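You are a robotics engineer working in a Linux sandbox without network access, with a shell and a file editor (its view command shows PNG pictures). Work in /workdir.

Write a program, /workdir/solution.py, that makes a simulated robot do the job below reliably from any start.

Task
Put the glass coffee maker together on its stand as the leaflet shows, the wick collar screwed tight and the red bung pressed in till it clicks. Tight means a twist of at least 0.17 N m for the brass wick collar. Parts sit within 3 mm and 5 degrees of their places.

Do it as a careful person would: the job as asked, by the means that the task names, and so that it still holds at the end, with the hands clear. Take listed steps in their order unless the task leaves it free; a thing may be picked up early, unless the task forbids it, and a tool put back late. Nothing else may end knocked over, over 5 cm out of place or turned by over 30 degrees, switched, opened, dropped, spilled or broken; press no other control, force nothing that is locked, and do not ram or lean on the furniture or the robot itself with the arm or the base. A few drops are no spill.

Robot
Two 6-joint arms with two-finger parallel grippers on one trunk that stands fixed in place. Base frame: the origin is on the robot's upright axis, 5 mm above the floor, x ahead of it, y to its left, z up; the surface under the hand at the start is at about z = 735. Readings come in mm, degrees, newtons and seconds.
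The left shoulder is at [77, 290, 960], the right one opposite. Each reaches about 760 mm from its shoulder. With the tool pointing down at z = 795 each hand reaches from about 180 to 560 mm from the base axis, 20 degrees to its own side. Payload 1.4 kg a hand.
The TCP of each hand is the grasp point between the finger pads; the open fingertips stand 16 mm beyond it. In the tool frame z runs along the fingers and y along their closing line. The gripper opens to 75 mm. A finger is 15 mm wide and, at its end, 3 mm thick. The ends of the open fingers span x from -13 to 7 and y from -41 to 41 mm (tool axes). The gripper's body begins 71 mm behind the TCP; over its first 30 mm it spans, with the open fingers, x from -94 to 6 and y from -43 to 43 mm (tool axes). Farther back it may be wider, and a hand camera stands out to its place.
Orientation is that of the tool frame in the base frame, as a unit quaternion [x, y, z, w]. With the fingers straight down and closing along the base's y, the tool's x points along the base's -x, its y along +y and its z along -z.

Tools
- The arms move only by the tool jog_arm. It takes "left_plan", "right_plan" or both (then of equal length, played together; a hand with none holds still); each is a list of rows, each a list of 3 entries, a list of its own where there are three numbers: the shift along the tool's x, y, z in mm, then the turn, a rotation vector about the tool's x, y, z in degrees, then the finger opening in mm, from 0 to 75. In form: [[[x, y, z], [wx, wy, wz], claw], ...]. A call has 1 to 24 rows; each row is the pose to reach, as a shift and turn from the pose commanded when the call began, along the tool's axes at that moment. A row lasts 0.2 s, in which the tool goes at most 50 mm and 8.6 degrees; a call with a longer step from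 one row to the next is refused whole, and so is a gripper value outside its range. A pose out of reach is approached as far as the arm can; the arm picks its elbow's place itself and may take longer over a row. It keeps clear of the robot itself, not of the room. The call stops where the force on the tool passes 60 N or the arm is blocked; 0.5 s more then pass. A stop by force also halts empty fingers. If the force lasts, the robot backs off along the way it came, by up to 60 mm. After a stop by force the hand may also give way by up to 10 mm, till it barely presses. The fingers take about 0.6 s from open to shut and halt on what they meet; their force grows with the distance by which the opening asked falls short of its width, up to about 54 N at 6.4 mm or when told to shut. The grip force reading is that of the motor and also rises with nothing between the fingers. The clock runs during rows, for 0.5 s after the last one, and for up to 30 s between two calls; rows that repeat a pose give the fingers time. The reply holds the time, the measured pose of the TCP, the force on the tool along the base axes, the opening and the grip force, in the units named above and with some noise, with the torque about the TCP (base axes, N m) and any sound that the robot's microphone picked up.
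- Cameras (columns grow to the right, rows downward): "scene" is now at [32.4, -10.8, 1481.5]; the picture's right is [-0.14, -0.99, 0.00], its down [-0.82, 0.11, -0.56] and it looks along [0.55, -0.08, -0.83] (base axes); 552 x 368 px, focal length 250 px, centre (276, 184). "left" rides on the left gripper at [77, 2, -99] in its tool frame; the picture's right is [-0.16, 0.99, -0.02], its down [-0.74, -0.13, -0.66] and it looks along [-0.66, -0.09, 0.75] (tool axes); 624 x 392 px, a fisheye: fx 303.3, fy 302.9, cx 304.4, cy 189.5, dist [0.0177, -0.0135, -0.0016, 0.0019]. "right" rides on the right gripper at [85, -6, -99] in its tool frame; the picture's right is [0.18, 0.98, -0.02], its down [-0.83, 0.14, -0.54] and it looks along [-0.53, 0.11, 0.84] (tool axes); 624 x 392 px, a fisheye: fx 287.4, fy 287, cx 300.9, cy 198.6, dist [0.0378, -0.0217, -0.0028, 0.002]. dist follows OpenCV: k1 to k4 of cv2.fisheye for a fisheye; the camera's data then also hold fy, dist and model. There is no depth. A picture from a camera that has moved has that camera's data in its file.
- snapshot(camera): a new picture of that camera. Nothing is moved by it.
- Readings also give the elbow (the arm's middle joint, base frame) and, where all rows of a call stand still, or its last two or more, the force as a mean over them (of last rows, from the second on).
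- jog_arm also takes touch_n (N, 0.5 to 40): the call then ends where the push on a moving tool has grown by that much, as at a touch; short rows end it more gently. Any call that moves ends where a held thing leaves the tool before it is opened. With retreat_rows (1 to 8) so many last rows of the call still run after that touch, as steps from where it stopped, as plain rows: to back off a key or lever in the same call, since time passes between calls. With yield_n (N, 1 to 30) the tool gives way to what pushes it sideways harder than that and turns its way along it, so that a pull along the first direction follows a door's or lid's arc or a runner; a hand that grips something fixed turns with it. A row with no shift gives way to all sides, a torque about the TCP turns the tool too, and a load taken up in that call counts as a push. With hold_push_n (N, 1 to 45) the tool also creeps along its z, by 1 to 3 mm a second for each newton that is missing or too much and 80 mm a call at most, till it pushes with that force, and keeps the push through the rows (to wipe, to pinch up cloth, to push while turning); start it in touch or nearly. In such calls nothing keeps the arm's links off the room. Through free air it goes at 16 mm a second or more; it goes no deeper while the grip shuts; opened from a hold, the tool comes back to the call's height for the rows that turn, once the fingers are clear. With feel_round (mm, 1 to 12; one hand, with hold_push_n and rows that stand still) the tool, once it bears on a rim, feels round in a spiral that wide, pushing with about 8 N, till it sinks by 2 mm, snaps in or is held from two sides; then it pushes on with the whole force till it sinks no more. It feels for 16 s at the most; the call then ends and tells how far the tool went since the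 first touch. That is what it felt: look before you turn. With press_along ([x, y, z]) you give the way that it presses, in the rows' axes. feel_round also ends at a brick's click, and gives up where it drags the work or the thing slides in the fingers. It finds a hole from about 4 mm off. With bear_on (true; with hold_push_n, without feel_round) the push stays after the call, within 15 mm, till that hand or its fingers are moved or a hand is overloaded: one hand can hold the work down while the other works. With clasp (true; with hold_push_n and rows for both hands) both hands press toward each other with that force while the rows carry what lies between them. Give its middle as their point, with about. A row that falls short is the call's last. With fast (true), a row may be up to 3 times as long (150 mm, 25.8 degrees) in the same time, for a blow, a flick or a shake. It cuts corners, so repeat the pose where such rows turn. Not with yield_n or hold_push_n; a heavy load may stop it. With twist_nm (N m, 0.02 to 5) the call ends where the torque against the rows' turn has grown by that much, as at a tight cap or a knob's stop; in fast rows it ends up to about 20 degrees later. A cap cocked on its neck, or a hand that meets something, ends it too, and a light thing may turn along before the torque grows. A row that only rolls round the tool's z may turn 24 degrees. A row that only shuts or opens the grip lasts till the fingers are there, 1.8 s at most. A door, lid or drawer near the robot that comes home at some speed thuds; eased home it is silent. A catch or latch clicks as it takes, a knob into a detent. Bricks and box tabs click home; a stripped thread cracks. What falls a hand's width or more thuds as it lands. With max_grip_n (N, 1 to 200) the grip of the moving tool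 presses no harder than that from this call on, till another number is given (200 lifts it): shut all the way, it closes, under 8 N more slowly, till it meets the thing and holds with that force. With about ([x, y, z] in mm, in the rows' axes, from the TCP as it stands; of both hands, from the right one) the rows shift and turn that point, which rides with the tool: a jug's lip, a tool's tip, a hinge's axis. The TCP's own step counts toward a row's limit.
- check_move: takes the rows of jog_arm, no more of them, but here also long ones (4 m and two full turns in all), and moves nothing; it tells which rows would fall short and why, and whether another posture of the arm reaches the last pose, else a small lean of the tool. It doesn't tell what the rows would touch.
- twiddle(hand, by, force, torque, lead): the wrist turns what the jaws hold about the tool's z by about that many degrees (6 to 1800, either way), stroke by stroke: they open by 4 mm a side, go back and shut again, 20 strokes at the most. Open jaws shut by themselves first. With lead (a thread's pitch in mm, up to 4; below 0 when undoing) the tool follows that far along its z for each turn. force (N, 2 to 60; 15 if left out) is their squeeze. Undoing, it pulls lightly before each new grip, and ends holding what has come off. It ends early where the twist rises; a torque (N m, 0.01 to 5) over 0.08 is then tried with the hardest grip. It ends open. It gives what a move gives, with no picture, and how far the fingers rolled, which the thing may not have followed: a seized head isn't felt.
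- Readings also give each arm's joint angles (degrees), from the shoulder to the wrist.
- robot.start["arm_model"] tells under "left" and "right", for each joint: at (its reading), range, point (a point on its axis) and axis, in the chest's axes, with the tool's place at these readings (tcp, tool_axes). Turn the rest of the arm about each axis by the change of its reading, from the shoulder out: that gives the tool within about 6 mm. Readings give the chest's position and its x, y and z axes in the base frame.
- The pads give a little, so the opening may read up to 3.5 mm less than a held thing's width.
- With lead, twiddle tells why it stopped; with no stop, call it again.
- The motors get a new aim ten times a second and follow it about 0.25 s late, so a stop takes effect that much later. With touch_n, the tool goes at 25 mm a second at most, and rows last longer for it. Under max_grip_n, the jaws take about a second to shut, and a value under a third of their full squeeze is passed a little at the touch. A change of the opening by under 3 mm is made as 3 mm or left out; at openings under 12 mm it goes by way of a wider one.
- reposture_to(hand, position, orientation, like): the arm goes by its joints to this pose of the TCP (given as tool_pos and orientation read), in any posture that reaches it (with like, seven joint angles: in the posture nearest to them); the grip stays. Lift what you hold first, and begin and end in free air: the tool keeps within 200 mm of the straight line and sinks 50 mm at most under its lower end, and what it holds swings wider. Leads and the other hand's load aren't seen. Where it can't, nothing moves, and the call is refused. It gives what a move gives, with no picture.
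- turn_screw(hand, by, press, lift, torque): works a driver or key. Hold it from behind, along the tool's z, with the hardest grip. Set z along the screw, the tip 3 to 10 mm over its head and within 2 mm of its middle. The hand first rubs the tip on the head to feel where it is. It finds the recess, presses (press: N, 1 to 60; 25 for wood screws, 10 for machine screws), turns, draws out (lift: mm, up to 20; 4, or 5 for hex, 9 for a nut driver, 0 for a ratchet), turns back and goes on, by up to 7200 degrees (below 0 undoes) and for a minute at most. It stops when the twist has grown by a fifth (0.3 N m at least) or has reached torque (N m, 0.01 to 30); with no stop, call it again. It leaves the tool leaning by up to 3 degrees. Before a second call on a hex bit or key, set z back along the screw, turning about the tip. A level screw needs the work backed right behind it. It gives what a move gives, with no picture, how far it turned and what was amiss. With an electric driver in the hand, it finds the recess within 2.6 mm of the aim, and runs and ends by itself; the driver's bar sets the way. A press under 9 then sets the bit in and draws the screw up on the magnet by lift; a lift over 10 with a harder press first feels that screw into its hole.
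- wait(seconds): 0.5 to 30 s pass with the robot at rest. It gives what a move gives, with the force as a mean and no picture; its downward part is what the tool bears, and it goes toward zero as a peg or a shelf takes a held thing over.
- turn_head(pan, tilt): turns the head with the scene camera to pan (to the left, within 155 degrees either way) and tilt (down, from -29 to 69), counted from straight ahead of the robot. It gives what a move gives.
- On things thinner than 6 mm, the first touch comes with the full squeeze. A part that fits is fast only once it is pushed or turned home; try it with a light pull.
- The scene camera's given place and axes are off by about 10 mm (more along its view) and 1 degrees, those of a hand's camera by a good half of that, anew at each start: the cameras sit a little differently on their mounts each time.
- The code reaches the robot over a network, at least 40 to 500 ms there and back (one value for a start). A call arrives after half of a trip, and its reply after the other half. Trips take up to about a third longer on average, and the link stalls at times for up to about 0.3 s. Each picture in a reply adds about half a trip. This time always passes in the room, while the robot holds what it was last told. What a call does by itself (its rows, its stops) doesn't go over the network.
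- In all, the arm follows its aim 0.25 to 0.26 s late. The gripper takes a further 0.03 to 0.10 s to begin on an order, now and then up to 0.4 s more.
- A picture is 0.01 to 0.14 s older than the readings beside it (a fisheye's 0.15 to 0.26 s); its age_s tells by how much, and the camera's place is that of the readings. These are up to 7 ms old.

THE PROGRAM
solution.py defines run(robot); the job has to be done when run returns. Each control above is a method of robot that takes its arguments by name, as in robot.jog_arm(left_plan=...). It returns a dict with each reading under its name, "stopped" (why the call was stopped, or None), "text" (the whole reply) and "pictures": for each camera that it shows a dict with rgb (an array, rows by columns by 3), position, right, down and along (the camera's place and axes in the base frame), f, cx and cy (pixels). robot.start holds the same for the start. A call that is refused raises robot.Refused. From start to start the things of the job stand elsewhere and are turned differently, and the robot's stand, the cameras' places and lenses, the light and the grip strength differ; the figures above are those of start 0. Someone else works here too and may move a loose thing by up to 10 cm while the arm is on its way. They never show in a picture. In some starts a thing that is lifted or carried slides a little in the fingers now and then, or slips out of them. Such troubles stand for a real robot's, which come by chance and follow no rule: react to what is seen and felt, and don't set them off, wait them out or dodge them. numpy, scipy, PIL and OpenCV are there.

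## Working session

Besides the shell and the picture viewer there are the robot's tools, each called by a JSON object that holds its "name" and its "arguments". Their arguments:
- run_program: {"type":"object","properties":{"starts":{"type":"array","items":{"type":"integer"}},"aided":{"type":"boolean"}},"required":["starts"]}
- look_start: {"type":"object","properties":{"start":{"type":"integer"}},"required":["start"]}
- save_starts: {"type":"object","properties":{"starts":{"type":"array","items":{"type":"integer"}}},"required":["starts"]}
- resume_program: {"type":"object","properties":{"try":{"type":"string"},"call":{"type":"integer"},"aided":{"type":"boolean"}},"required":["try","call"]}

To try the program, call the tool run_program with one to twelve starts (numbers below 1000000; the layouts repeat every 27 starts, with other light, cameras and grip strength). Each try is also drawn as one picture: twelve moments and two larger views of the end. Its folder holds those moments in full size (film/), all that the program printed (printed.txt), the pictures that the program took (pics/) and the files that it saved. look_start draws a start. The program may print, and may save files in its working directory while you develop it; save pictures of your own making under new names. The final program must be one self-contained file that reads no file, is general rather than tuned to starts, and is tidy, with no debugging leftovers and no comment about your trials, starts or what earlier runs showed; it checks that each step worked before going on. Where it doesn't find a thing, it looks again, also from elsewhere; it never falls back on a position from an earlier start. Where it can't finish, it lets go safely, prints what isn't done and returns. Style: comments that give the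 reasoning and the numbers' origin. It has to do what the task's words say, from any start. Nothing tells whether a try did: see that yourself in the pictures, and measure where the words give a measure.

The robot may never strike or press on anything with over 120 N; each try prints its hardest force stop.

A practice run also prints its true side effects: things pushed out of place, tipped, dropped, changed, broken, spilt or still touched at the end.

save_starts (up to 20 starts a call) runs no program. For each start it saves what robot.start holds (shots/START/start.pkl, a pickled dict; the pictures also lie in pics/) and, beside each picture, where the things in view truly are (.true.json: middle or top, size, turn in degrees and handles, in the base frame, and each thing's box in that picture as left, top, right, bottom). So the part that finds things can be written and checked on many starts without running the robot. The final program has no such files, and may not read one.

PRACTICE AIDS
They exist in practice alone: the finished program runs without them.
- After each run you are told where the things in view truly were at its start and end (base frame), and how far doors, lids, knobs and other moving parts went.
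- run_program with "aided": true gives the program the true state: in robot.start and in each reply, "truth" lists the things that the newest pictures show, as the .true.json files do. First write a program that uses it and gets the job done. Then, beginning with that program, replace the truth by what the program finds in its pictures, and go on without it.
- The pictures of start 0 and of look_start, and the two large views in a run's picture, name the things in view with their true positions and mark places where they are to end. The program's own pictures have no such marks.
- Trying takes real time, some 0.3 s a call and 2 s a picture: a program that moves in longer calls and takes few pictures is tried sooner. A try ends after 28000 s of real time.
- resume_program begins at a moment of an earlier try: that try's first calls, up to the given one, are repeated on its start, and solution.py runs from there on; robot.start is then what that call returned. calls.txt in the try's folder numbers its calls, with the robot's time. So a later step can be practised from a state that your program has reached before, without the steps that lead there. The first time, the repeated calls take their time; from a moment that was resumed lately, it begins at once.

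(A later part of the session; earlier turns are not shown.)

```bash
cd /workdir && cat src/85_handle.py
```

```text
# ----------------------------------------------------------------- handling

# How each part is held: the height above its foot and the depth along the tool's z at which the
# pads meet it, its width there, the opening for the approach, the squeeze (N; glass and rubber get little),
# the lift that frees it, and the hand's pitches, best first. Steep hands don't reach high or far;
# flat ones, beyond 50 degrees, have their camera on the table when they take a low part.
Hold = namedtuple("Hold", "height depth width opening squeeze lift pitches")
HOLDS = {
    "collar": Hold(11.0, 8, 30.0, 52, 200, 35, (0, 15, 30, 42)),
    "burner": Hold(14.0, 8, 52.0, 75, 30, 35, (25, 12, 38, 0, 46)),
    "lamp": Hold(40.0, 8, 30.0, 46, 200, 35, (50, 56, 40, 25, 0)),
    "globe": Hold(107.0, 2, 42.4, 68, 30, 35, (50, 40, 58, 66, 74)),
    "bung": Hold(23.5, 8, 43.0, 66, 9, 35, (36, 44, 26, 50, 15)),
    "funnel": Hold(154.0, 2, 73.0, 75, 25, 118, (70, 62, 78, 86)),
    "rod": Hold(91.0, 8, 13.2, 30, 25, 48, (44, 50, 56, 62, 68)),
    "lid": Hold(27.0, 8, 22.0, 46, 25, 35, (44, 50, 36, 25)),
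}
# Where each part goes: onto which other, the height of its foot in that one's frame when home,
# how much higher it is when its tip is level with the mouth, and the height above which the other's
# edges belong to that mouth; all of these follow from the shapes. Then the push (N) that beds it
# down, and by how many degrees it leans on arrival, because a flatter hand reaches higher.
Seat = namedtuple("Seat", "host height entry mouth push lean")
SEATS = {
    "collar": Seat("burner", 35.0, 3.0, 20.0, 4, 0),
    "lamp": Seat("stand", Stand.PLATE_TOP, 0.0, 12.0, 0, 0),
    "globe": Seat("stand", 75.5, 8.5, 12.0, 2, 0),
    "bung": Seat("globe", 110.5, 14.5, 92.0, 7, 0),
    "funnel": Seat("bung", -73.3, 100.0, 14.0, 3, 0),
    "rod": Seat("funnel", 86.5, 105.5, 140.0, 0, 22),
    "lid": Seat("funnel", 185.4, 6.6, 140.0, 0, 8),
}
HOVER = 20.0    # how far above the mouth a part arrives
Plan = namedtuple("Plan", "score hand pitch")


def hosts(name):
    """The parts that bear this one when it is home, from the top down."""
    return (SEATS[name].host, *hosts(SEATS[name].host)) if name in SEATS else ()


def neighbours(name):
    """The parts that this one comes near when it is home."""
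    return hosts(name) + ("rod",) * (name == "lid")


def hold_for(name, pitch):
    """The lamp's collar can only be had from above; from other sides it is taken by its body."""
    return HOLDS["burner" if name == "lamp" and not -12 < pitch < 66 else name]


def nominal_grip(name, pitch):
    """The part's pose in the tool frame when it is taken as intended."""
    hold, R = hold_for(name, pitch), hand_axes(0, pitch)
    # Fingers that come from below reach up past that spot, so theirs lies lower.
    return inverse(pose((hold.height - 9 * max(R[2, 2], 0)) * UP - hold.depth * R[:, 2], R))


@lru_cache(maxsize=None)
def can_hold(name, pitch):
    """Whether the fingers, at this pitch, meet no wider part of the thing first."""
    fingers = gripper_points(round(hold_for(name, pitch).width))
    return SHAPES[name].distance(apply(inverse(nominal_grip(name, pitch)), fingers)).min() > -1.5


def backed(T, distance):
    return shifted(T, -distance * T[:3, 2])


class Berth(namedtuple("Berth", "position rise lean touching hands pitches tilt heading", defaults=(0, 0, (), HANDS, None, 0, None))):
    """A place for a part's foot; how high above it the part must be able to come, and its lean there;
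    the things that it and the fingers may come near; and the hands and pitches that will do. A part
    that lies has a tilt, and a heading toward which its top points unless that is left to the hand."""

    def tool(self, grip, yaw, height=0.0):
        """The tool's pose, at that yaw, that has the held part so high above the place."""
        side = np.copysign(1, grip_pitch(grip))    # a tilted part is always held from its upper side
        yaw = yaw if self.heading is None else self.heading + 180 * (side < 0)
        tilt = side * self.tilt - self.lean * max(height, 0) / max(self.rise, 1)
        R = turn([0, 0, yaw]) @ turn([0, tilt, 0]) @ turn([0, 0, -hand_yaw(inverse(grip))])
        return pose(self.position + height * UP, R) @ inverse(grip)

    def offsets(self):
        """The hand's yaws that are worth trying, from the arm's own direction. A part is laid down
        across that direction, since only sideways does the wrist lean far enough both ways to right it."""
        return [0] if self.heading is not None else [90, -90] if TOPPLING < self.tilt < 180 else sorted(range(-90, 91, 15), key=abs)


def flat_berth(position, **options):
    """For leaving a part on something flat: it comes in along the fingers, to just above it."""
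    return Berth(position + 6 * UP, **options)


class Handler:
    """Taking parts, putting them down and fitting them together."""

    def __init__(self, rig, sight):
        self.rig, self.sight, self.world = rig, sight, rig.world
        self.missed = []    # the tool's poses in which the part in question could not be had

    # ---- planning

    def stance(self, hand, name, grip, berth, later=False):
        """Score and yaw of the best heading for a hand to have a part at a berth, or (-inf, None).

        For later, it doesn't count what the hand holds and where the other arm is now.
        """
        rig, opening, best = self.rig, hold_for(name, grip_pitch(grip)).opening, (-np.inf, None)
        radial, touching = bearing(berth.position - rig.models[hand].base), ("table", name, *berth.touching, *HANDS * later)
        for offset in berth.offsets():
            T = berth.tool(grip, radial + offset)
            postures = [rig.solve(hand, T)]
            for other in (berth.tool(grip, radial + offset, berth.rise), backed(T, 60)):
                postures.append(None if postures[-1] is None else rig.solve(hand, other, postures[0]))
            if postures[-1] is None:
                continue
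            room = min(rig.clearance(hand, joints, opening, touching, bare=later) for joints in postures)
            score = min(room, 20) + min(*map(rig.models[hand].slack, postures), 14) - abs(offset) / 15
            score -= 12 * sum(apart(T, missed)[0] < 8 and apart(T, missed)[1] < 3 for missed in self.missed)
            if room > 3 and score > best[0]:
                best = (score, radial + offset)
            if best[0] > 33 - abs(offset) / 15:
                break
        return best

    def on_host(self, name, T):
        return name not in ("burner", "lamp") and SEATS[name].host in self.world.places and np.linalg.norm(T[:3, 3] - self.home(name)) < 30

    def source(self, name, T=None):
        """The berth from which a part is taken. If it leans a little, the spot where the pads meet it counts."""
        T, hold = self.world.places[name] if T is None else T, HOLDS[name]
        touching = neighbours(name) if self.on_host(name, T) else ()
        if TOPPLING < lean(T) < 165:
            return Berth(T[:3, 3], 35, touching=touching, tilt=lean(T), heading=bearing(T[:3, 2]))
        foot = apply(T, hold.height * UP) - np.copysign(hold.height, T[2, 2]) * UP
        return Berth(foot, hold.lift, touching=touching, tilt=180 * (T[2, 2] < 0))

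    def plan(self, name, source, goal):
        """The best hand and pitch with which to carry a part from one berth to another, or None."""
        plans = [Plan(-np.inf, "", 0)]
        for hand, (rank, pitch) in product(goal.hands, enumerate(goal.pitches or HOLDS[name].pitches)):
            if can_hold(name, pitch) and all(plan.score < 34 - 1.5 * rank for plan in plans):
                grip = nominal_grip(name, pitch)
                score = self.stance(hand, name, grip, source, later=True)[0]
                score = min(score, self.stance(hand, name, grip, goal, later=True)[0]) if score > -np.inf else score
                plans.append(Plan(score - 1.5 * rank, hand, pitch))
        return max(plans) if max(plans).score > -np.inf else None

    def free_spots(self, name, around):
        """Places on the table with room for a part, the nearest to a point first."""
        world, radius = self.world, SHAPES[name].radius
        inland = PLOT * ndimage.distance_transform_edt(world.top) > radius + 15
        spots = PLOTS[::5, ::5][inland[::5, ::5]] + world.table * UP
        spots = spots[(np.abs(spots - [420, 0, 0])[:, :2] <= [120, 340]).all(1)]    # where a steep hand reaches
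        room = np.array([world.clearance(spot[None] + 10 * UP, ignore=("table", name)) for spot in spots]) - radius
        cost = np.linalg.norm((spots - around)[:, :2], axis=1) - 3 * np.minimum(room, 55)
        return [spots[n] for n in np.argsort(cost) if room[n] > 22]

    def free_berths(self, name, around):
        """Berths on the table for a part, from upright to upside down."""
        spots = self.free_spots(name, np.array([380, np.clip(around[1], -250, 250), 0]))[:48:4]
        for tilt in sorted({*RESTS[name], max(RESTS[name][0], TOPPLING - 8)}):
            yield from (flat_berth(np.r_[spot[:2], resting(name, spot, tilt)[2, 3]], tilt=tilt) for spot in spots)

    def stopover(self, name, goal, reaches):
        """A free berth that passes a test and from which some hand can take the part on to the goal."""
        for spot in self.free_spots(name, goal.position * [0.85, 0.7, 1])[::3] if name not in RACK_FOOT else ():
            if reaches(flat_berth(spot)) and self.plan(name, self.source(name, pose(spot)), goal):
                return flat_berth(spot)
        raise Trouble(f"no hand can bring the {name} to its place")

    # ---- taking and leaving

    def holder(self, name):
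        return next((hand for hand, load in self.rig.loads.items() if load[0] == name), None)

    def close_on(self, hand, name, grip, yaw, backs=(25, 0)):
        """Bring the open fingers round a part and shut them. False if it is not there."""
        rig, hold = self.rig, hold_for(name, grip_pitch(grip))
        # Each look is from nearer and leaves less way to go by dead reckoning.
        for back in backs:
            if not self.sight.confirm(name, [rig.look(hand)]):
                return False
            rig.settle(hand, backed(self.source(name).tool(grip, yaw), back), min(1.2 + back / 10, (hold.opening - hold.width) / 2.5))
        rig.span[hand] = rig.grip(hand, 0, max_grip_n=hold.squeeze)
        if not (-12 if name == "bung" else -4.5) < rig.span[hand] - hold.width < 2:    # the pads give by up to 3.5 mm, rubber more
            return False
        grip = inverse(rig.tool(hand)) @ self.world.places.pop(name)
        grip = spun(grip, hand_yaw(inverse(grip)))               # its y along the closing line
        grip[1, 3] -= apply(grip, hold.height * UP)[1]           # the pads have centred it
        rig.loads[hand] = name, grip
        self.world.loose.discard(name)
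        return True

    def pick(self, name, plan):
        """Take a part and lift it, unless it or a neighbour turns out to be elsewhere."""
        rig, hold, hand = self.rig, hold_for(name, plan.pitch), plan.hand
        self.sight.rest(OTHER[hand])
        grip, source = nominal_grip(name, plan.pitch), self.source(name)
        yaw = self.stance(hand, name, grip, source)[1]
        if yaw is None:
            return
        self.missed.append(source.tool(grip, yaw))
        rig.travel(hand, rig.solve(hand, backed(source.tool(grip, yaw), 60), rig.solve(hand, source.tool(grip, yaw))))
        rig.grip(hand, hold.opening)
        if not self.sight.review(hand, source.tool(grip, yaw)[:3, 3], but=name):
            return
        if not self.close_on(hand, name, grip, yaw):
            rig.grip(hand, hold.opening)
            rig.move(hand, backed(source.tool(grip, yaw), 60), pace=8)
            self.sight.check(name, hand)
            return
        self.missed.clear()
        rig.lift(hand, shifted(rig.tool(hand), source.rise * UP))
        self.sight.measure_grip(hand)

    def release(self, hand):
        """Let go and back out along the fingers."""
        rig, name = self.rig, self.rig.loads[hand][0]
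        rig.relax(hand)
        self.world.places[name] = rig.held(hand)
        del rig.loads[hand]
        rig.grip(hand, np.clip(rig.span[hand] + 16, HOLDS[name].opening, OPEN))
        rig.move(hand, backed(rig.tool(hand), 60), pace=8)

    def bring(self, hand, berth):
        """Carry the held part to where it comes in to a berth; returns the hand's yaw there."""
        rig, (name, grip) = self.rig, self.rig.loads[hand]
        self.sight.rest(OTHER[hand])
        yaw = self.stance(hand, name, grip, berth)[1]
        if yaw is None:
            raise Trouble(f"no room to put the {name} down")
        T = berth.tool(grip, yaw)
        rig.travel(hand, rig.solve(hand, berth.tool(grip, yaw, berth.rise) if berth.rise else backed(T, 55), rig.solve(hand, T)))
        self.sight.measure_grip(hand)
        return yaw

    def set_down(self, hand, berth, yaw):
        rig, (name, grip) = self.rig, self.rig.loads[hand]
        rig.settle(hand, berth.tool(grip, yaw))
        # The arm is soft: an aim 2.5 mm too low presses with less than a newton.
        rig.move(hand, berth.tool(grip, yaw, -8.5), pace=2.5, free=False)
        self.release(hand)
        if berth.tilt < TOPPLING:
            self.world.places[name] = pose([*self.world.places[name][:2, 3], self.world.table if berth.tilt else berth.position[2] - 6])

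    def put(self, hand, berth):
        """Leave the held part on the table, unless something has been moved near the berth."""
        name = self.rig.loads[hand][0]
        yaw = self.bring(hand, berth)
        if self.sight.review(hand, berth.position):
            self.set_down(hand, berth, yaw)
            self.world.loose.add(name)
            if berth.tilt or not self.sight.confirm(name, [self.rig.look(hand)]):
                self.sight.check(name, hand)

    def turn_over(self, name):
        """Stand a fallen part up, or else lay it down so that the next go can."""
        source = self.source(name)
        for berth in self.free_berths(name, source.position):
            elsewhere = np.linalg.norm(berth.position - source.position) > 50
            if (-10 if elsewhere else 10) < source.tilt - berth.tilt < 115:
                # At best the hand leans as far one way to take it as the other way to leave it.
                pitches = [side * ((source.tilt + berth.tilt) / 2 + more) for more in sorted(range(-48, 49, 8), key=abs) for side in (1, -1)]
                plan = self.plan(name, source, berth._replace(pitches=pitches))
                if plan:
                    self.pick(name, plan)
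                    return self.put(plan.hand, berth) if self.holder(name) else None
        raise Trouble(f"no hand can stand the {name} up again")

    def fetch(self, name, goal):
        """Get a part into a hand that can take it to the goal, by way of a stopover if none can at once."""
        for _ in range(10):
            hand = self.holder(name)
            if hand:
                self.sight.rest(OTHER[hand])
                grip = self.rig.loads[hand][1]
                suits = hand in goal.hands and (not goal.pitches or np.abs(np.subtract(goal.pitches, grip_pitch(grip))).min() < 7)
                if suits and self.stance(hand, name, grip, goal)[1] is not None:
                    return hand
                self.put(hand, self.stopover(name, goal, lambda berth: self.stance(hand, name, grip, berth)[1] is not None))
                continue
            self.sight.step_back()
            source = self.source(name)
            plan = self.plan(name, source, goal)
            if source.tilt and not plan:
                self.turn_over(name)
            else:
                self.pick(name, plan or self.plan(name, source, self.stopover(name, goal, lambda berth: self.plan(name, source, berth))))
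        raise Trouble(f"cannot get hold of the {name}")

    # ---- fitting

    def home(self, name):
        seat = SEATS[name]
        return apply(self.world.places[seat.host], seat.mouth * UP) + (seat.height - seat.mouth) * UP

    def seat_berth(self, name, **options):
        seat = SEATS[name]
        return Berth(self.home(name), seat.entry + HOVER, seat.lean, neighbours(name), **options)

    def line_up(self, hand, yaw, views, spread):
        """Hold the part just over the mouth, measured against it with the other hand's camera and its own."""
        rig, name = self.rig, self.rig.loads[hand][0]
        seat, berth = SEATS[name], self.seat_berth(name)
        sway = 1.0 if SHAPES[name].height > 50 else 0.5
        for attempt in range(4):
            fit = self.sight.relate(name, rig.held(hand), [spread, spread, spread / 2, sway, sway, 0], seat.host, seat.mouth,
                                    views + [rig.look(hand)], HOLDS[name].height / 2 * UP)
            if not is_good(fit):
                raise Trouble(f"cannot see the {name} over the {seat.host}")
            grip = inverse(rig.tool(hand)) @ fit.T
            rig.loads[hand] = name, grip
            if attempt and np.linalg.norm((fit.T[:3, 3] - berth.position)[:2]) < 1.3:
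                return
            rig.settle(hand, berth.tool(grip, yaw, seat.entry + 5), 0.8, grip[:3, 3])
            views, spread = [rig.look(OTHER[hand])], 1.0

    def enter(self, hand, yaw):
        """Get the held part's tip into the mouth. What lands on the rim instead holds the soft arm up."""
        rig, name = self.rig, self.rig.loads[hand][0]
        seat, berth = SEATS[name], self.seat_berth(name)
        mouth = berth.position + seat.entry * UP
        rig.settle(hand, berth.tool(rig.loads[hand][1], yaw, seat.entry + 10), 2.5)
        views = self.sight.watch(OTHER[hand], [mouth, mouth + 25 * UP], through=hosts(name))
        for _ in range(4):
            self.line_up(hand, yaw, views, 3.0)
            inside = max(seat.entry - 7, -1)
            rig.ease(hand, berth.tool(rig.loads[hand][1], yaw, inside), rows=10)
            if (rig.held(hand)[:3, 3] - berth.position)[2] < inside + 4:
                return
            rig.move(hand, shifted(rig.tool(hand), 8 * UP), pace=3)
            views = [rig.look(OTHER[hand])]
        raise Trouble(f"the {name} does not find the way into the {seat.host}")

    def insert(self, hand):
        """Bring the held part to its seat and lower it in."""
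        rig, berth = self.rig, self.seat_berth(self.rig.loads[hand][0])
        yaw = self.bring(hand, berth)
        if not self.sight.review(hand, berth.position):
            raise Trouble("something was moved")
        load = rig.loads[hand]
        try:
            self.enter(hand, yaw)
            self.sight.rest(OTHER[hand])
            self.lower(hand, yaw)
        except Trouble:
            # Lining up books the arm's own error at this posture to the grip, where it must not stay.
            if hand in rig.loads:
                rig.loads[hand] = load
            raise

    def lower(self, hand, yaw):
        """Let the part that has entered its seat down all the way."""
        rig, (name, grip) = self.rig, self.rig.loads[hand]
        seat, berth = SEATS[name], self.seat_berth(name)
        # The fingers that hold the rod come down on the funnel's rim before the rod is quite home.
        fingers = gripper_points(round(HOLDS[name].opening))
        lowest = next((height for height in range(0, 30) if name != "rod" or
                       self.world.clearance(apply(berth.tool(grip, yaw, height), fingers)) > 2.5), 30)
        for height in sorted({max(seat.entry - depth, lowest) for depth in (20, 55, 110)}, reverse=True):
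            rig.move(hand, berth.tool(grip, yaw, height), pace=3.5, free=False)
            if height == 0 and seat.push:
                self.bear(hand, berth.tool(grip, yaw), seat.push, apply(grip, HOLDS[name].height * UP))
            if (rig.held(hand)[:3, 3] - berth.position)[2] > height + 6:
                rig.lift(hand, berth.tool(grip, yaw, berth.rise))
                raise Trouble(f"the {name} sticks in the {seat.host}")

    def bear(self, hand, T, push, point):
        """Push down for a moment."""
        for force in (*np.linspace(0, push, int(push / 4) + 2)[1:], 0):
            self.rig.follow(hand, [T], 8, -force * UP, point)

    def is_home(self, name, hand):
        """Whether a part that has been let go sits well within the 3 mm and 5 degrees that are allowed."""
        seat, shape, home = SEATS[name], SHAPES[name], pose(self.home(name))
        mouth, pivot = home[:3, 3] + max(seat.entry, 10) * UP, max(seat.entry, 10) * UP
        self.world.places[name], views = home, [self.rig.look(hand)]
        for watcher in (OTHER[hand], hand, None):
            fit = self.sight.relate(name, home, [2, 2, 2.5, 2, 2, 0], seat.host, seat.mouth, views, pivot)
            miss = np.maximum(middle(name, fit.T) - middle(name, home), [-np.inf, -np.inf, 0])    # it cannot be too deep
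            if is_good(fit) and np.linalg.norm(miss) < 2.6 and lean(fit.T) < 4:
                return True
            if watcher:
                views += self.sight.watch(watcher, [mouth], through=(name, *hosts(name)))
        self.world.places[name] = fit.T
        return False
```

```bash
cd /workdir && cat src/90_job.py src/95_run.py
```

```text
# ------------------------------------------------------------------- the job

COLLAR_FOOT = 30.5     # above the burner's, when it is screwed down
STROKE = 106.0         # the wrist rolls 118 degrees either way
THREAD = 1150.0        # the collar seats after three turns
TABLE_PRESS = 22.0     # N; the table then holds the burner with 0.1 N m, twice what the thread runs with
TIGHT = 0.35           # N m; 0.17 are asked, and the reading is good to about 0.06
BUNG_PRESS = 53.0      # N; a push fit may take 42, friction costs a few, and the robot stops at 60
TRIES = 5
FINGERTIP = np.array([0.0, 0.0, 14.2])


class Job:
    """The leaflet's steps."""

    def __init__(self, robot):
        self.world = World()
        self.rig = Rig(robot, self.world)
        self.sight = Sight(self.rig)
        self.handler = Handler(self.rig, self.sight)

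    # ---- the wick collar

    def can_screw(self, hand, spot, spare=0):
        """Whether the hand, pointing down, can roll all the way round a burner at this spot."""
        rig, radial = self.rig, bearing(spot - self.rig.models[hand].base)
        for yaw in np.linspace(-STROKE, STROKE, 9):
            joints = rig.solve(hand, Berth(spot).tool(nominal_grip("lamp", 0), radial + yaw), slack=4 + spare / 3)
            if joints is None or rig.clearance(hand, joints, HOLDS["lamp"].opening, ("burner", "collar", "lamp", "table")) < 14 + spare:
                return False
        return 275 + spare < np.linalg.norm((spot - rig.models[hand].base)[:2]) < 425 - spare

    def workplace(self, name):
        """Have the burner stand where a hand can screw it; returns that hand."""
        handler, places = self.handler, self.world.places
        collar = self.rig.held(handler.holder("collar")) if handler.holder("collar") else places.get("collar", places.get(name))
        hands = sorted(HANDS, key=lambda hand: -SIDE[hand] * collar[1, 3])
        for _ in range(4):
            self.sight.step_back()
            stands = name in places and lean(places[name]) < 5 and places[name][2, 3] < self.world.table + 8
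            if stands and self.can_screw(hands[0], places[name][:3, 3]):
                return hands[0]
            for hand in list(self.rig.loads):
                if self.rig.loads[hand][0] != name:
                    self.lay_aside(hand)
            spots = handler.free_spots(name, np.array([380, 200 * SIDE[hands[0]], 0]))
            spot = next((spot for spot in spots if self.can_screw(hands[0], spot, spare=10)), None)
            if spot is None:
                hands.reverse()
            else:
                handler.put(handler.fetch(name, flat_berth(spot)), flat_berth(spot))
        raise Trouble("no room to screw the collar on")

    def start_collar(self):
        hand = self.workplace("burner")
        self.handler.fetch("collar", self.handler.seat_berth("collar", hands=(hand,), pitches=(0,)))
        if not self.can_screw(hand, self.world.places["burner"][:3, 3]):
            raise Trouble("something was moved into the way")
        self.handler.insert(hand)
        self.run_down(hand, THREAD)

    def roll(self, hand, berth, grip, yaw, pace, press=0.0):
        """Roll the hand about the collar to a yaw (from the arm's own direction)."""
        rig, radial = self.rig, bearing(berth.position - self.rig.models[hand].base)
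        start = wrap(hand_yaw(rig.tool(hand)) - radial)
        yaws = radial + np.linspace(start, yaw, int(abs(yaw - start) / 8) + 2)[1:]
        if not rig.follow(hand, [berth.tool(grip, yaw) for yaw in yaws], pace, -press * UP, (0, 0, HOLDS["collar"].depth)):
            raise Trouble("the hand was stopped while it turned the collar")
        return start - yaw

    def run_down(self, hand, angle):
        """Turn the held collar down its thread, pressing so that the table holds the burner."""
        rig, world, handler = self.rig, self.world, self.handler
        while True:
            berth, grip = Berth(rig.held(hand)[:3, 3]), rig.loads[hand][1]
            for press in (TABLE_PRESS / 2, TABLE_PRESS):
                rig.follow(hand, [berth.tool(grip, hand_yaw(rig.tool(hand)))], 15, -press * UP, (0, 0, HOLDS["collar"].depth))
            angle -= self.roll(hand, berth, grip, -STROKE, 28, TABLE_PRESS)
            self.roll(hand, berth, grip, -STROKE, 15)
            del rig.loads[hand]
            rig.grip(hand, HOLDS["lamp"].opening)
            # From here on the two count as one; the collar is at most 4.5 mm higher than that shape has it.
            world.places.pop("burner", None)
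            world.loose.discard("burner")
            world.places["lamp"] = pose(np.r_[berth.position[:2], world.table])
            world.loose.add("lamp")
            berth, grip = Berth(world.places["lamp"][:3, 3] + 2 * UP), nominal_grip("lamp", 0)
            yaw = STROKE if angle > 0 else 0
            self.roll(hand, berth, grip, yaw, 36)
            rig.adapt(hand)
            if not handler.close_on(hand, "lamp", grip, hand_yaw(rig.tool(hand)), backs=(2,)):
                raise Trouble("lost the collar while turning it")
            if angle <= 0:
                return

    def meeting(self, hand):
        """Where this hand can hold the lamp in the air by its collar while the other takes its body
        from the side: the berth, this hand's yaw, and the other's grip and yaw."""
        rig, other, best = self.rig, OTHER[hand], (-np.inf,)
        R = hand_axes(0, 90)
        side_grip = inverse(pose(11 * UP - 6 * R[:, 2], R))
        for x, y, height in product((340, 370, 400), (90, 130, 170, 210), (150, 175, 200)):
            berth = Berth(np.array([x, y * SIDE[hand], self.world.table + height]))
            across = bearing(berth.position - rig.models[other].base)
            T = berth.tool(side_grip, across)
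            postures = [(other, rig.solve(other, T)), (other, rig.solve(other, backed(T, 70)))]
            postures += [(hand, rig.solve(hand, berth.tool(rig.loads[hand][1], across + yaw))) for yaw in self.air_stroke(hand)]
            if all(joints is not None for _, joints in postures):
                room, safe = (min(rig.clearance(arm, joints, touching=HANDS, wary=wary) for arm, joints in postures) for wary in (False, True))
                score = min(room, 30) + np.clip(safe, 0, 10) + min(*(rig.models[arm].slack(joints) for arm, joints in postures), 12) - height / 50
                best = max(best, (score, berth, across), key=lambda option: option[0]) if room > 12 else best
        if len(best) == 1:
            raise Trouble("no room for both hands at the burner")
        return best[1], best[2], side_grip

    @staticmethod
    def air_stroke(hand):
        """First and last yaw, from that of the other hand, between which the grippers clear each other."""
        return (10, -60) if hand == "left" else (60, -10)

    def twist(self, hand):
        """The torque about the vertical on the hand, as a mean of several readings."""
        return np.mean([self.rig.call("wait", seconds=0.5)[hand + "_wrist_torque"][2] for _ in range(4)])

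    def lift_lamp(self):
        """Lift the burner by its collar with a hand that points down; returns that hand."""
        rig, world, handler = self.rig, self.world, self.handler
        hand = handler.holder("lamp")
        if hand is None or abs(grip_pitch(rig.loads[hand][1])) > 8:
            hand = self.workplace("lamp")
            handler.fetch("lamp", Berth(world.places["lamp"][:3, 3], 35, hands=(hand,), pitches=(0,)))
        self.sight.rest(OTHER[hand])
        self.sight.rise(hand, world.table + 85)
        view, held = rig.look(hand), rig.held(hand)
        lifted, left = (self.sight.fit("burner", T, [2, 2, 2, 0, 0, 0], [view]) for T in (held, pose([*held[:2, 3], world.table])))
        if is_good(left) and left.share > lifted.share:
            rig.loads[hand] = "collar", rig.loads[hand][1] @ pose(COLLAR_FOOT * UP)
            world.places["burner"] = left.T
            world.loose.add("burner")
            raise Trouble("the collar has not caught its thread")
        self.sight.measure_grip(hand)
        return hand

    def take_body(self, hand, side_grip, across):
        """Shut this hand on the body of the burner that hangs from the other."""
        rig, lamp = self.rig, self.rig.held(OTHER[hand])
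        for back in (30, 0):
            fit = self.sight.fit("lamp", lamp, [3, 3, 3, 1, 1, 0], [rig.look(hand)])
            if not is_good(fit):
                raise Trouble("the second hand cannot see the burner")
            lamp = fit.T
            rig.settle(hand, backed(Berth(lamp[:3, 3]).tool(side_grip, across), back), 1.5 + back / 10)
        if abs(rig.grip(hand, 0, max_grip_n=40) - HOLDS["burner"].width) > 4:
            raise Trouble("the second hand missed the burner")

    def stroke(self, hand, berth, yaw, last):
        """Turn the collar in small steps up to the last yaw. True as soon as the twist that is felt says tight."""
        rig, grip, felt = self.rig, self.rig.loads[hand][1], 0.0
        while yaw > last:
            # Against a hard stop the two wrists' springs build up 0.09 N m a degree.
            yaw -= 4 if felt < TIGHT / 2 else 1.5
            rig.follow(hand, [berth.tool(grip, yaw)], 12)
            felt = rig.reply[hand + "_wrist_torque"][2]
            if felt > TIGHT - 0.05 and self.twist(hand) > TIGHT:
                rig.follow(hand, [berth.tool(grip, hand_yaw(rig.tool(hand)) + 2)], 10)
                return True
        return False

    def wrench(self, hand, first, last):
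        """Turn the collar stroke after stroke while the other hand holds the burner."""
        rig, load, berth = self.rig, self.rig.loads[hand], Berth(self.rig.held(hand)[:3, 3])
        for _ in range(int(THREAD / (first - last)) + 2):
            if self.stroke(hand, berth, first, last):
                return
            del rig.loads[hand]
            try:
                rig.grip(hand, HOLDS["lamp"].opening)
                rig.move(hand, berth.tool(load[1], first), pace=30)
                rig.settle(hand, berth.tool(load[1], first), 2)
            finally:
                rig.loads[hand] = load
                rig.grip(hand, 0)
        raise Trouble("the collar does not get tight")

    def screw_collar(self):
        rig = self.rig
        if "lamp" not in self.world.places and not self.handler.holder("lamp"):
            self.start_collar()
        hand = self.lift_lamp()
        berth, across, side_grip = self.meeting(hand)
        other, grip, (first, last) = OTHER[hand], rig.loads[hand][1], across + np.array(self.air_stroke(hand))
        rig.travel(hand, rig.solve(hand, berth.tool(grip, first)))
        if not self.sight.review(hand, berth.position - 130 * UP):    # the other hand's camera hangs that low
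            raise Trouble("something was moved")
        rig.grip(other, OPEN)
        rig.travel(other, rig.solve(other, backed(berth.tool(side_grip, across), 70)))
        try:
            self.take_body(other, side_grip, across)
            self.wrench(hand, first, last)
        finally:
            rig.grip(other, OPEN)
            rig.move(other, backed(rig.tool(other), 70))

    # ---- the burner

    def guide(self, distance):
        """A point of the guide's middle line on the plate, so far before the ring's middle."""
        return apply(self.world.places["stand"], [-distance, 0, Stand.PLATE_TOP])

    def place_lamp(self):
        """Stand the lamp in the mouth of the guide: nearer than 50 mm the fingers would meet the ring."""
        rig, handler = self.rig, self.handler
        hand = handler.fetch("lamp", flat_berth(self.guide(52), pitches=(50, 56)))
        yaw = handler.bring(hand, flat_berth(self.guide(52)))
        if not (self.sight.review(hand, self.guide(52), but="stand") and self.sight.confirm("stand", [rig.look(hand)])):
            raise Trouble("something was moved")
        handler.set_down(hand, flat_berth(self.guide(52)), yaw)
        self.world.loose.discard("stand")

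    def pusher(self, R, distance):
        """The tool's pose with these axes whose shut fingertips touch a lamp so far before its place."""
        lamp, ahead = self.guide(distance), self.world.places["stand"][:3, 0]
        T = pose(lamp - 26 * ahead + 13 * UP - R @ FINGERTIP, R)
        for _ in range(3):
            T = shifted(T, SHAPES["lamp"].distance(apply(T, gripper_points(0)) - lamp).min() * ahead)
        return T

    def push_stance(self, distance):
        """The hand and axes for the push. Only a gripper turned on its side fits between table and ring."""
        rig, options = self.rig, []
        for hand, yaw, pitch, roll in product(HANDS, range(-45, 46, 15), (40, 48, 56), (-90, -70, 70, 90)):
            R = hand_axes(bearing(self.world.places["stand"][:3, 0]) + yaw, pitch) @ turn([0, 0, roll])
            first, last = self.pusher(R, distance + 8), self.pusher(R, -2)
            natural = rig.solve(hand, first @ pose(axes=turn([0, 0, -roll])), slack=-8)
            postures = [None if natural is None else rig.solve(hand, first, natural + [0, 0, 0, 0, 0, -roll])]
            for T in (last, backed(first, 50)):
                postures.append(None if postures[-1] is None else rig.solve(hand, T, postures[0]))
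            if postures[-1] is not None:
                room = min(rig.clearance(hand, joints, 0, ("lamp",)) for joints in postures)
                score = 2 * min(room, 10) + min(*map(rig.models[hand].slack, postures), 12) - abs(yaw) / 6
                options += [(score, hand, R, postures[-1])] * (room > 4)
        if not options:
            raise Trouble("no hand can push the burner in")
        return max(options, key=lambda option: option[0])[1:]

    def slide_lamp(self):
        rig, world, handler = self.rig, self.world, self.handler

        def distance():
            return -apply(inverse(world.places["stand"]), world.places["lamp"][:3, 3])[0]

        if "lamp" in world.loose or handler.holder("lamp"):
            self.place_lamp()
        self.sight.step_back()
        hand, R, posture = self.push_stance(distance())
        rig.grip(hand, 0, max_grip_n=20)
        rig.travel(hand, posture)
        if not self.sight.review(hand, self.guide(110)):
            raise Trouble("something was moved")
        view = rig.look(hand)
        if not (self.sight.confirm("stand", [view]) and self.sight.confirm("lamp", [view])):
            raise Trouble("cannot see the burner on the stand")
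        first = self.pusher(R, distance() + 8)
        rig.settle(hand, first)
        rig.move(hand, self.pusher(R, -2), pace=2.5, free=False)
        # The burner slides with about half a newton; three times that is still too little to move the stand.
        rig.follow(hand, [self.pusher(R, 0)], 2.5, 1.5 * world.places["stand"][:3, 0], FINGERTIP)
        rig.move(hand, self.pusher(R, 30), pace=6)
        rig.move(hand, backed(rig.tool(hand), 30), pace=8)
        if not handler.is_home("lamp", hand):
            raise Trouble("the burner is not under the ring")

    # ---- the glassware

    def make_way(self):
        """Bring the bung and the lid forward if the glassware, once on the stand, would shut the hands off from them."""
        handler, places = self.handler, self.world.places
        for name in ("bung", "lid"):
            self.withdraw()
            present = dict(places)
            try:
                for part in hosts(name)[-2::-1]:
                    places[part] = pose(handler.home(part))
                goal = handler.seat_berth(name)
                if handler.plan(name, handler.source(name), goal):
                    continue
                berth = handler.stopover(name, goal, lambda berth: True)
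            finally:
                places.update(present)
            handler.put(handler.fetch(name, berth), berth)
        self.withdraw()

    def assemble(self, name):
        handler, T = self.handler, self.world.places.get(name)
        if T is not None and handler.on_host(name, T):    # an earlier try has left it there
            hand = self.sight.watcher(T[:3, 3])
            self.sight.check(name, hand)
            if handler.on_host(name, self.world.places[name]) and handler.is_home(name, hand):
                return
        hand = handler.fetch(name, handler.seat_berth(name))
        handler.insert(hand)
        handler.release(hand)
        if name != "bung" and not handler.is_home(name, hand):
            raise Trouble(f"the {name} does not sit right")

    def press_bung(self):
        """Press on the bung's top with both fingertips, harder and harder, till it snaps in."""
        rig, world = self.rig, self.world
        self.sight.step_back()
        world.places["bung"] = pose(self.handler.home("bung"))
        top, tip = apply(world.places["bung"], SHAPES["bung"].height * UP), FINGERTIP + [5.5, 0, 0]
        hand = min(HANDS, key=lambda hand: np.linalg.norm(top - rig.models[hand].base))
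        # The steeper the hand, the less the push bends its soft wrist.
        steepest = (hand_axes(bearing(top - rig.models[hand].base), pitch) for pitch in range(10, 50, 3))
        R = next((R for R in steepest if rig.solve(hand, pose(top + 25 * UP - R @ tip, R)) is not None), None)
        if R is None:
            raise Trouble("the bung is out of reach")
        rig.grip(hand, 27)    # the tips then stand midway between the bung's hole and its edge
        above = pose(top + 25 * UP - R @ tip, R)
        rig.travel(hand, rig.solve(hand, above))
        if not self.sight.confirm("bung", [rig.look(hand)]):
            raise Trouble("cannot see the bung in the globe's neck")
        T = pose(apply(world.places["bung"], SHAPES["bung"].height * UP) - R @ tip, R)
        rig.settle(hand, shifted(T, 4 * UP))
        rig.move(hand, shifted(T, -2 * UP), pace=2, free=False)
        T, model = rig.tool(hand), rig.models[hand]
        for force in np.arange(BUNG_PRESS % 4 + 4, BUNG_PRESS + 1, 4):
            # An aim that is 200 mm ahead of the tool counts as a blocked arm, except in a held push.
            aim, options = model.chain(rig.aim[hand])[0], {}
            if apart(aim, model.chain(rig.motors[hand])[0])[0] > 150:
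                options = dict(hold_push_n=float(min(force, 45)), press_along=(-aim[2, :3]).tolist())
                rig.aim_unsure[hand] = True
            if not rig.follow(hand, [T], 14, -force * UP, tip, **options) or "snap" in rig.heard:
                break
        rig.follow(hand, [T], 20)
        for share in (0.4, 1, 1):
            rig.move(hand, between(T, above, share), pace=6, free=rig.tool(hand)[2, 3] > T[2, 3] + 3)
        if "snap" not in rig.heard:
            raise Trouble("the bung has not clicked")
        if not self.handler.is_home("bung", hand):
            raise Trouble("the bung does not sit right")

    # ---- the whole

    def lay_aside(self, hand):
        """Put the held part down safely: back into the rack, or onto a free spot of the table."""
        rig, handler, (name, grip) = self.rig, self.handler, self.rig.loads[hand]
        berths = [handler.source(name, self.world.slots[name])] if name in self.world.slots else []
        berths += handler.free_berths(name, rig.held(hand)[:3, 3])
        berth = next((berth for berth in berths if handler.stance(hand, name, grip, berth)[1] is not None), None)
        if berth is None:
            raise Trouble(f"no room to put the {name} down")
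        if not berth.rise:
            return handler.put(hand, berth)
        yaw = handler.bring(hand, berth)
        grip = rig.loads[hand][1]
        rig.settle(hand, berth.tool(grip, yaw, berth.rise - 12), 0.8, grip[:3, 3])
        rig.ease(hand, berth.tool(grip, yaw, berth.rise - 28), rows=12)
        rig.move(hand, berth.tool(grip, yaw), pace=3.5, free=False)
        handler.release(hand)

    def follow_fall(self, name):
        """Expect a part that has slipped out where it would be if it fell straight down."""
        world, below = self.world, self.world.places[name][:2, 3]
        seated = name not in ("burner", "lamp") and SEATS[name].host in world.places and np.linalg.norm(self.handler.home(name)[:2] - below) < 12
        if world.in_rack(name):
            world.places[name] = world.slots[name]
        elif seated:
            world.places[name] = pose(self.handler.home(name))
        else:
            on_plate = SHAPES["stand"].distance(apply(inverse(world.places["stand"]), [[*below, world.table + 5]]))[0] < 0
            world.places[name] = resting(name, np.r_[below, world.table + Stand.PLATE_TOP * on_plate], RESTS[name][0])
            world.loose.add(name)

    def recover(self, trouble):
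        """Get back to a state from which a step can be tried again."""
        rig = self.rig
        if isinstance(trouble, Dropped):
            self.follow_fall(trouble.name)
        for hand in HANDS:
            if hand not in rig.loads and rig.opening[hand] == 0 and rig.width(hand) > 3:
                rig.relax(hand)
                rig.grip(hand, min(rig.width(hand) + 20, OPEN))
            rig.back_off(hand)
        if isinstance(trouble, Dropped):
            self.sight.step_back()
            self.sight.check(trouble.name)
        self.sight.refresh()

    def attempt(self, text, step):
        """Do a step, with some more tries if it goes wrong. False if it cannot be done."""
        trouble = None
        for _ in range(TRIES):
            try:
                if trouble:
                    self.recover(trouble)
                step()
                return True
            except (Trouble, self.rig.robot.Refused) as error:
                trouble = error
                print(f"{text}: {error}")
        return False

    def withdraw(self):
        for hand in HANDS:
            if hand in self.rig.loads:
                self.lay_aside(hand)
            if hand in self.rig.loads:
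                raise Trouble("something was moved")
        self.sight.step_back()

    def steps(self):
        return [("Finding the parts", self.sight.survey),
                ("Screwing the wick collar tight", self.screw_collar),
                ("Sliding the burner under the ring", self.slide_lamp),
                ("Making way for the glassware", self.make_way),
                ("Setting the globe into the ring", lambda: self.assemble("globe")),
                ("Setting the bung into the globe", lambda: self.assemble("bung")),
                ("Pressing the bung in", self.press_bung),
                ("Putting the funnel through the bung", lambda: self.assemble("funnel")),
                ("Putting the filter rod into the funnel", lambda: self.assemble("rod")),
                ("Putting the lid on", lambda: self.assemble("lid"))]


def run(robot):
    job = Job(robot)
    steps = job.steps()
    while steps and job.attempt(*steps[0]):
        steps.pop(0)
    job.attempt("Clearing the hands", job.withdraw)
    print("Not done: " + "; ".join(text for text, _ in steps) + "." if steps else "The coffee maker is put together.")
```

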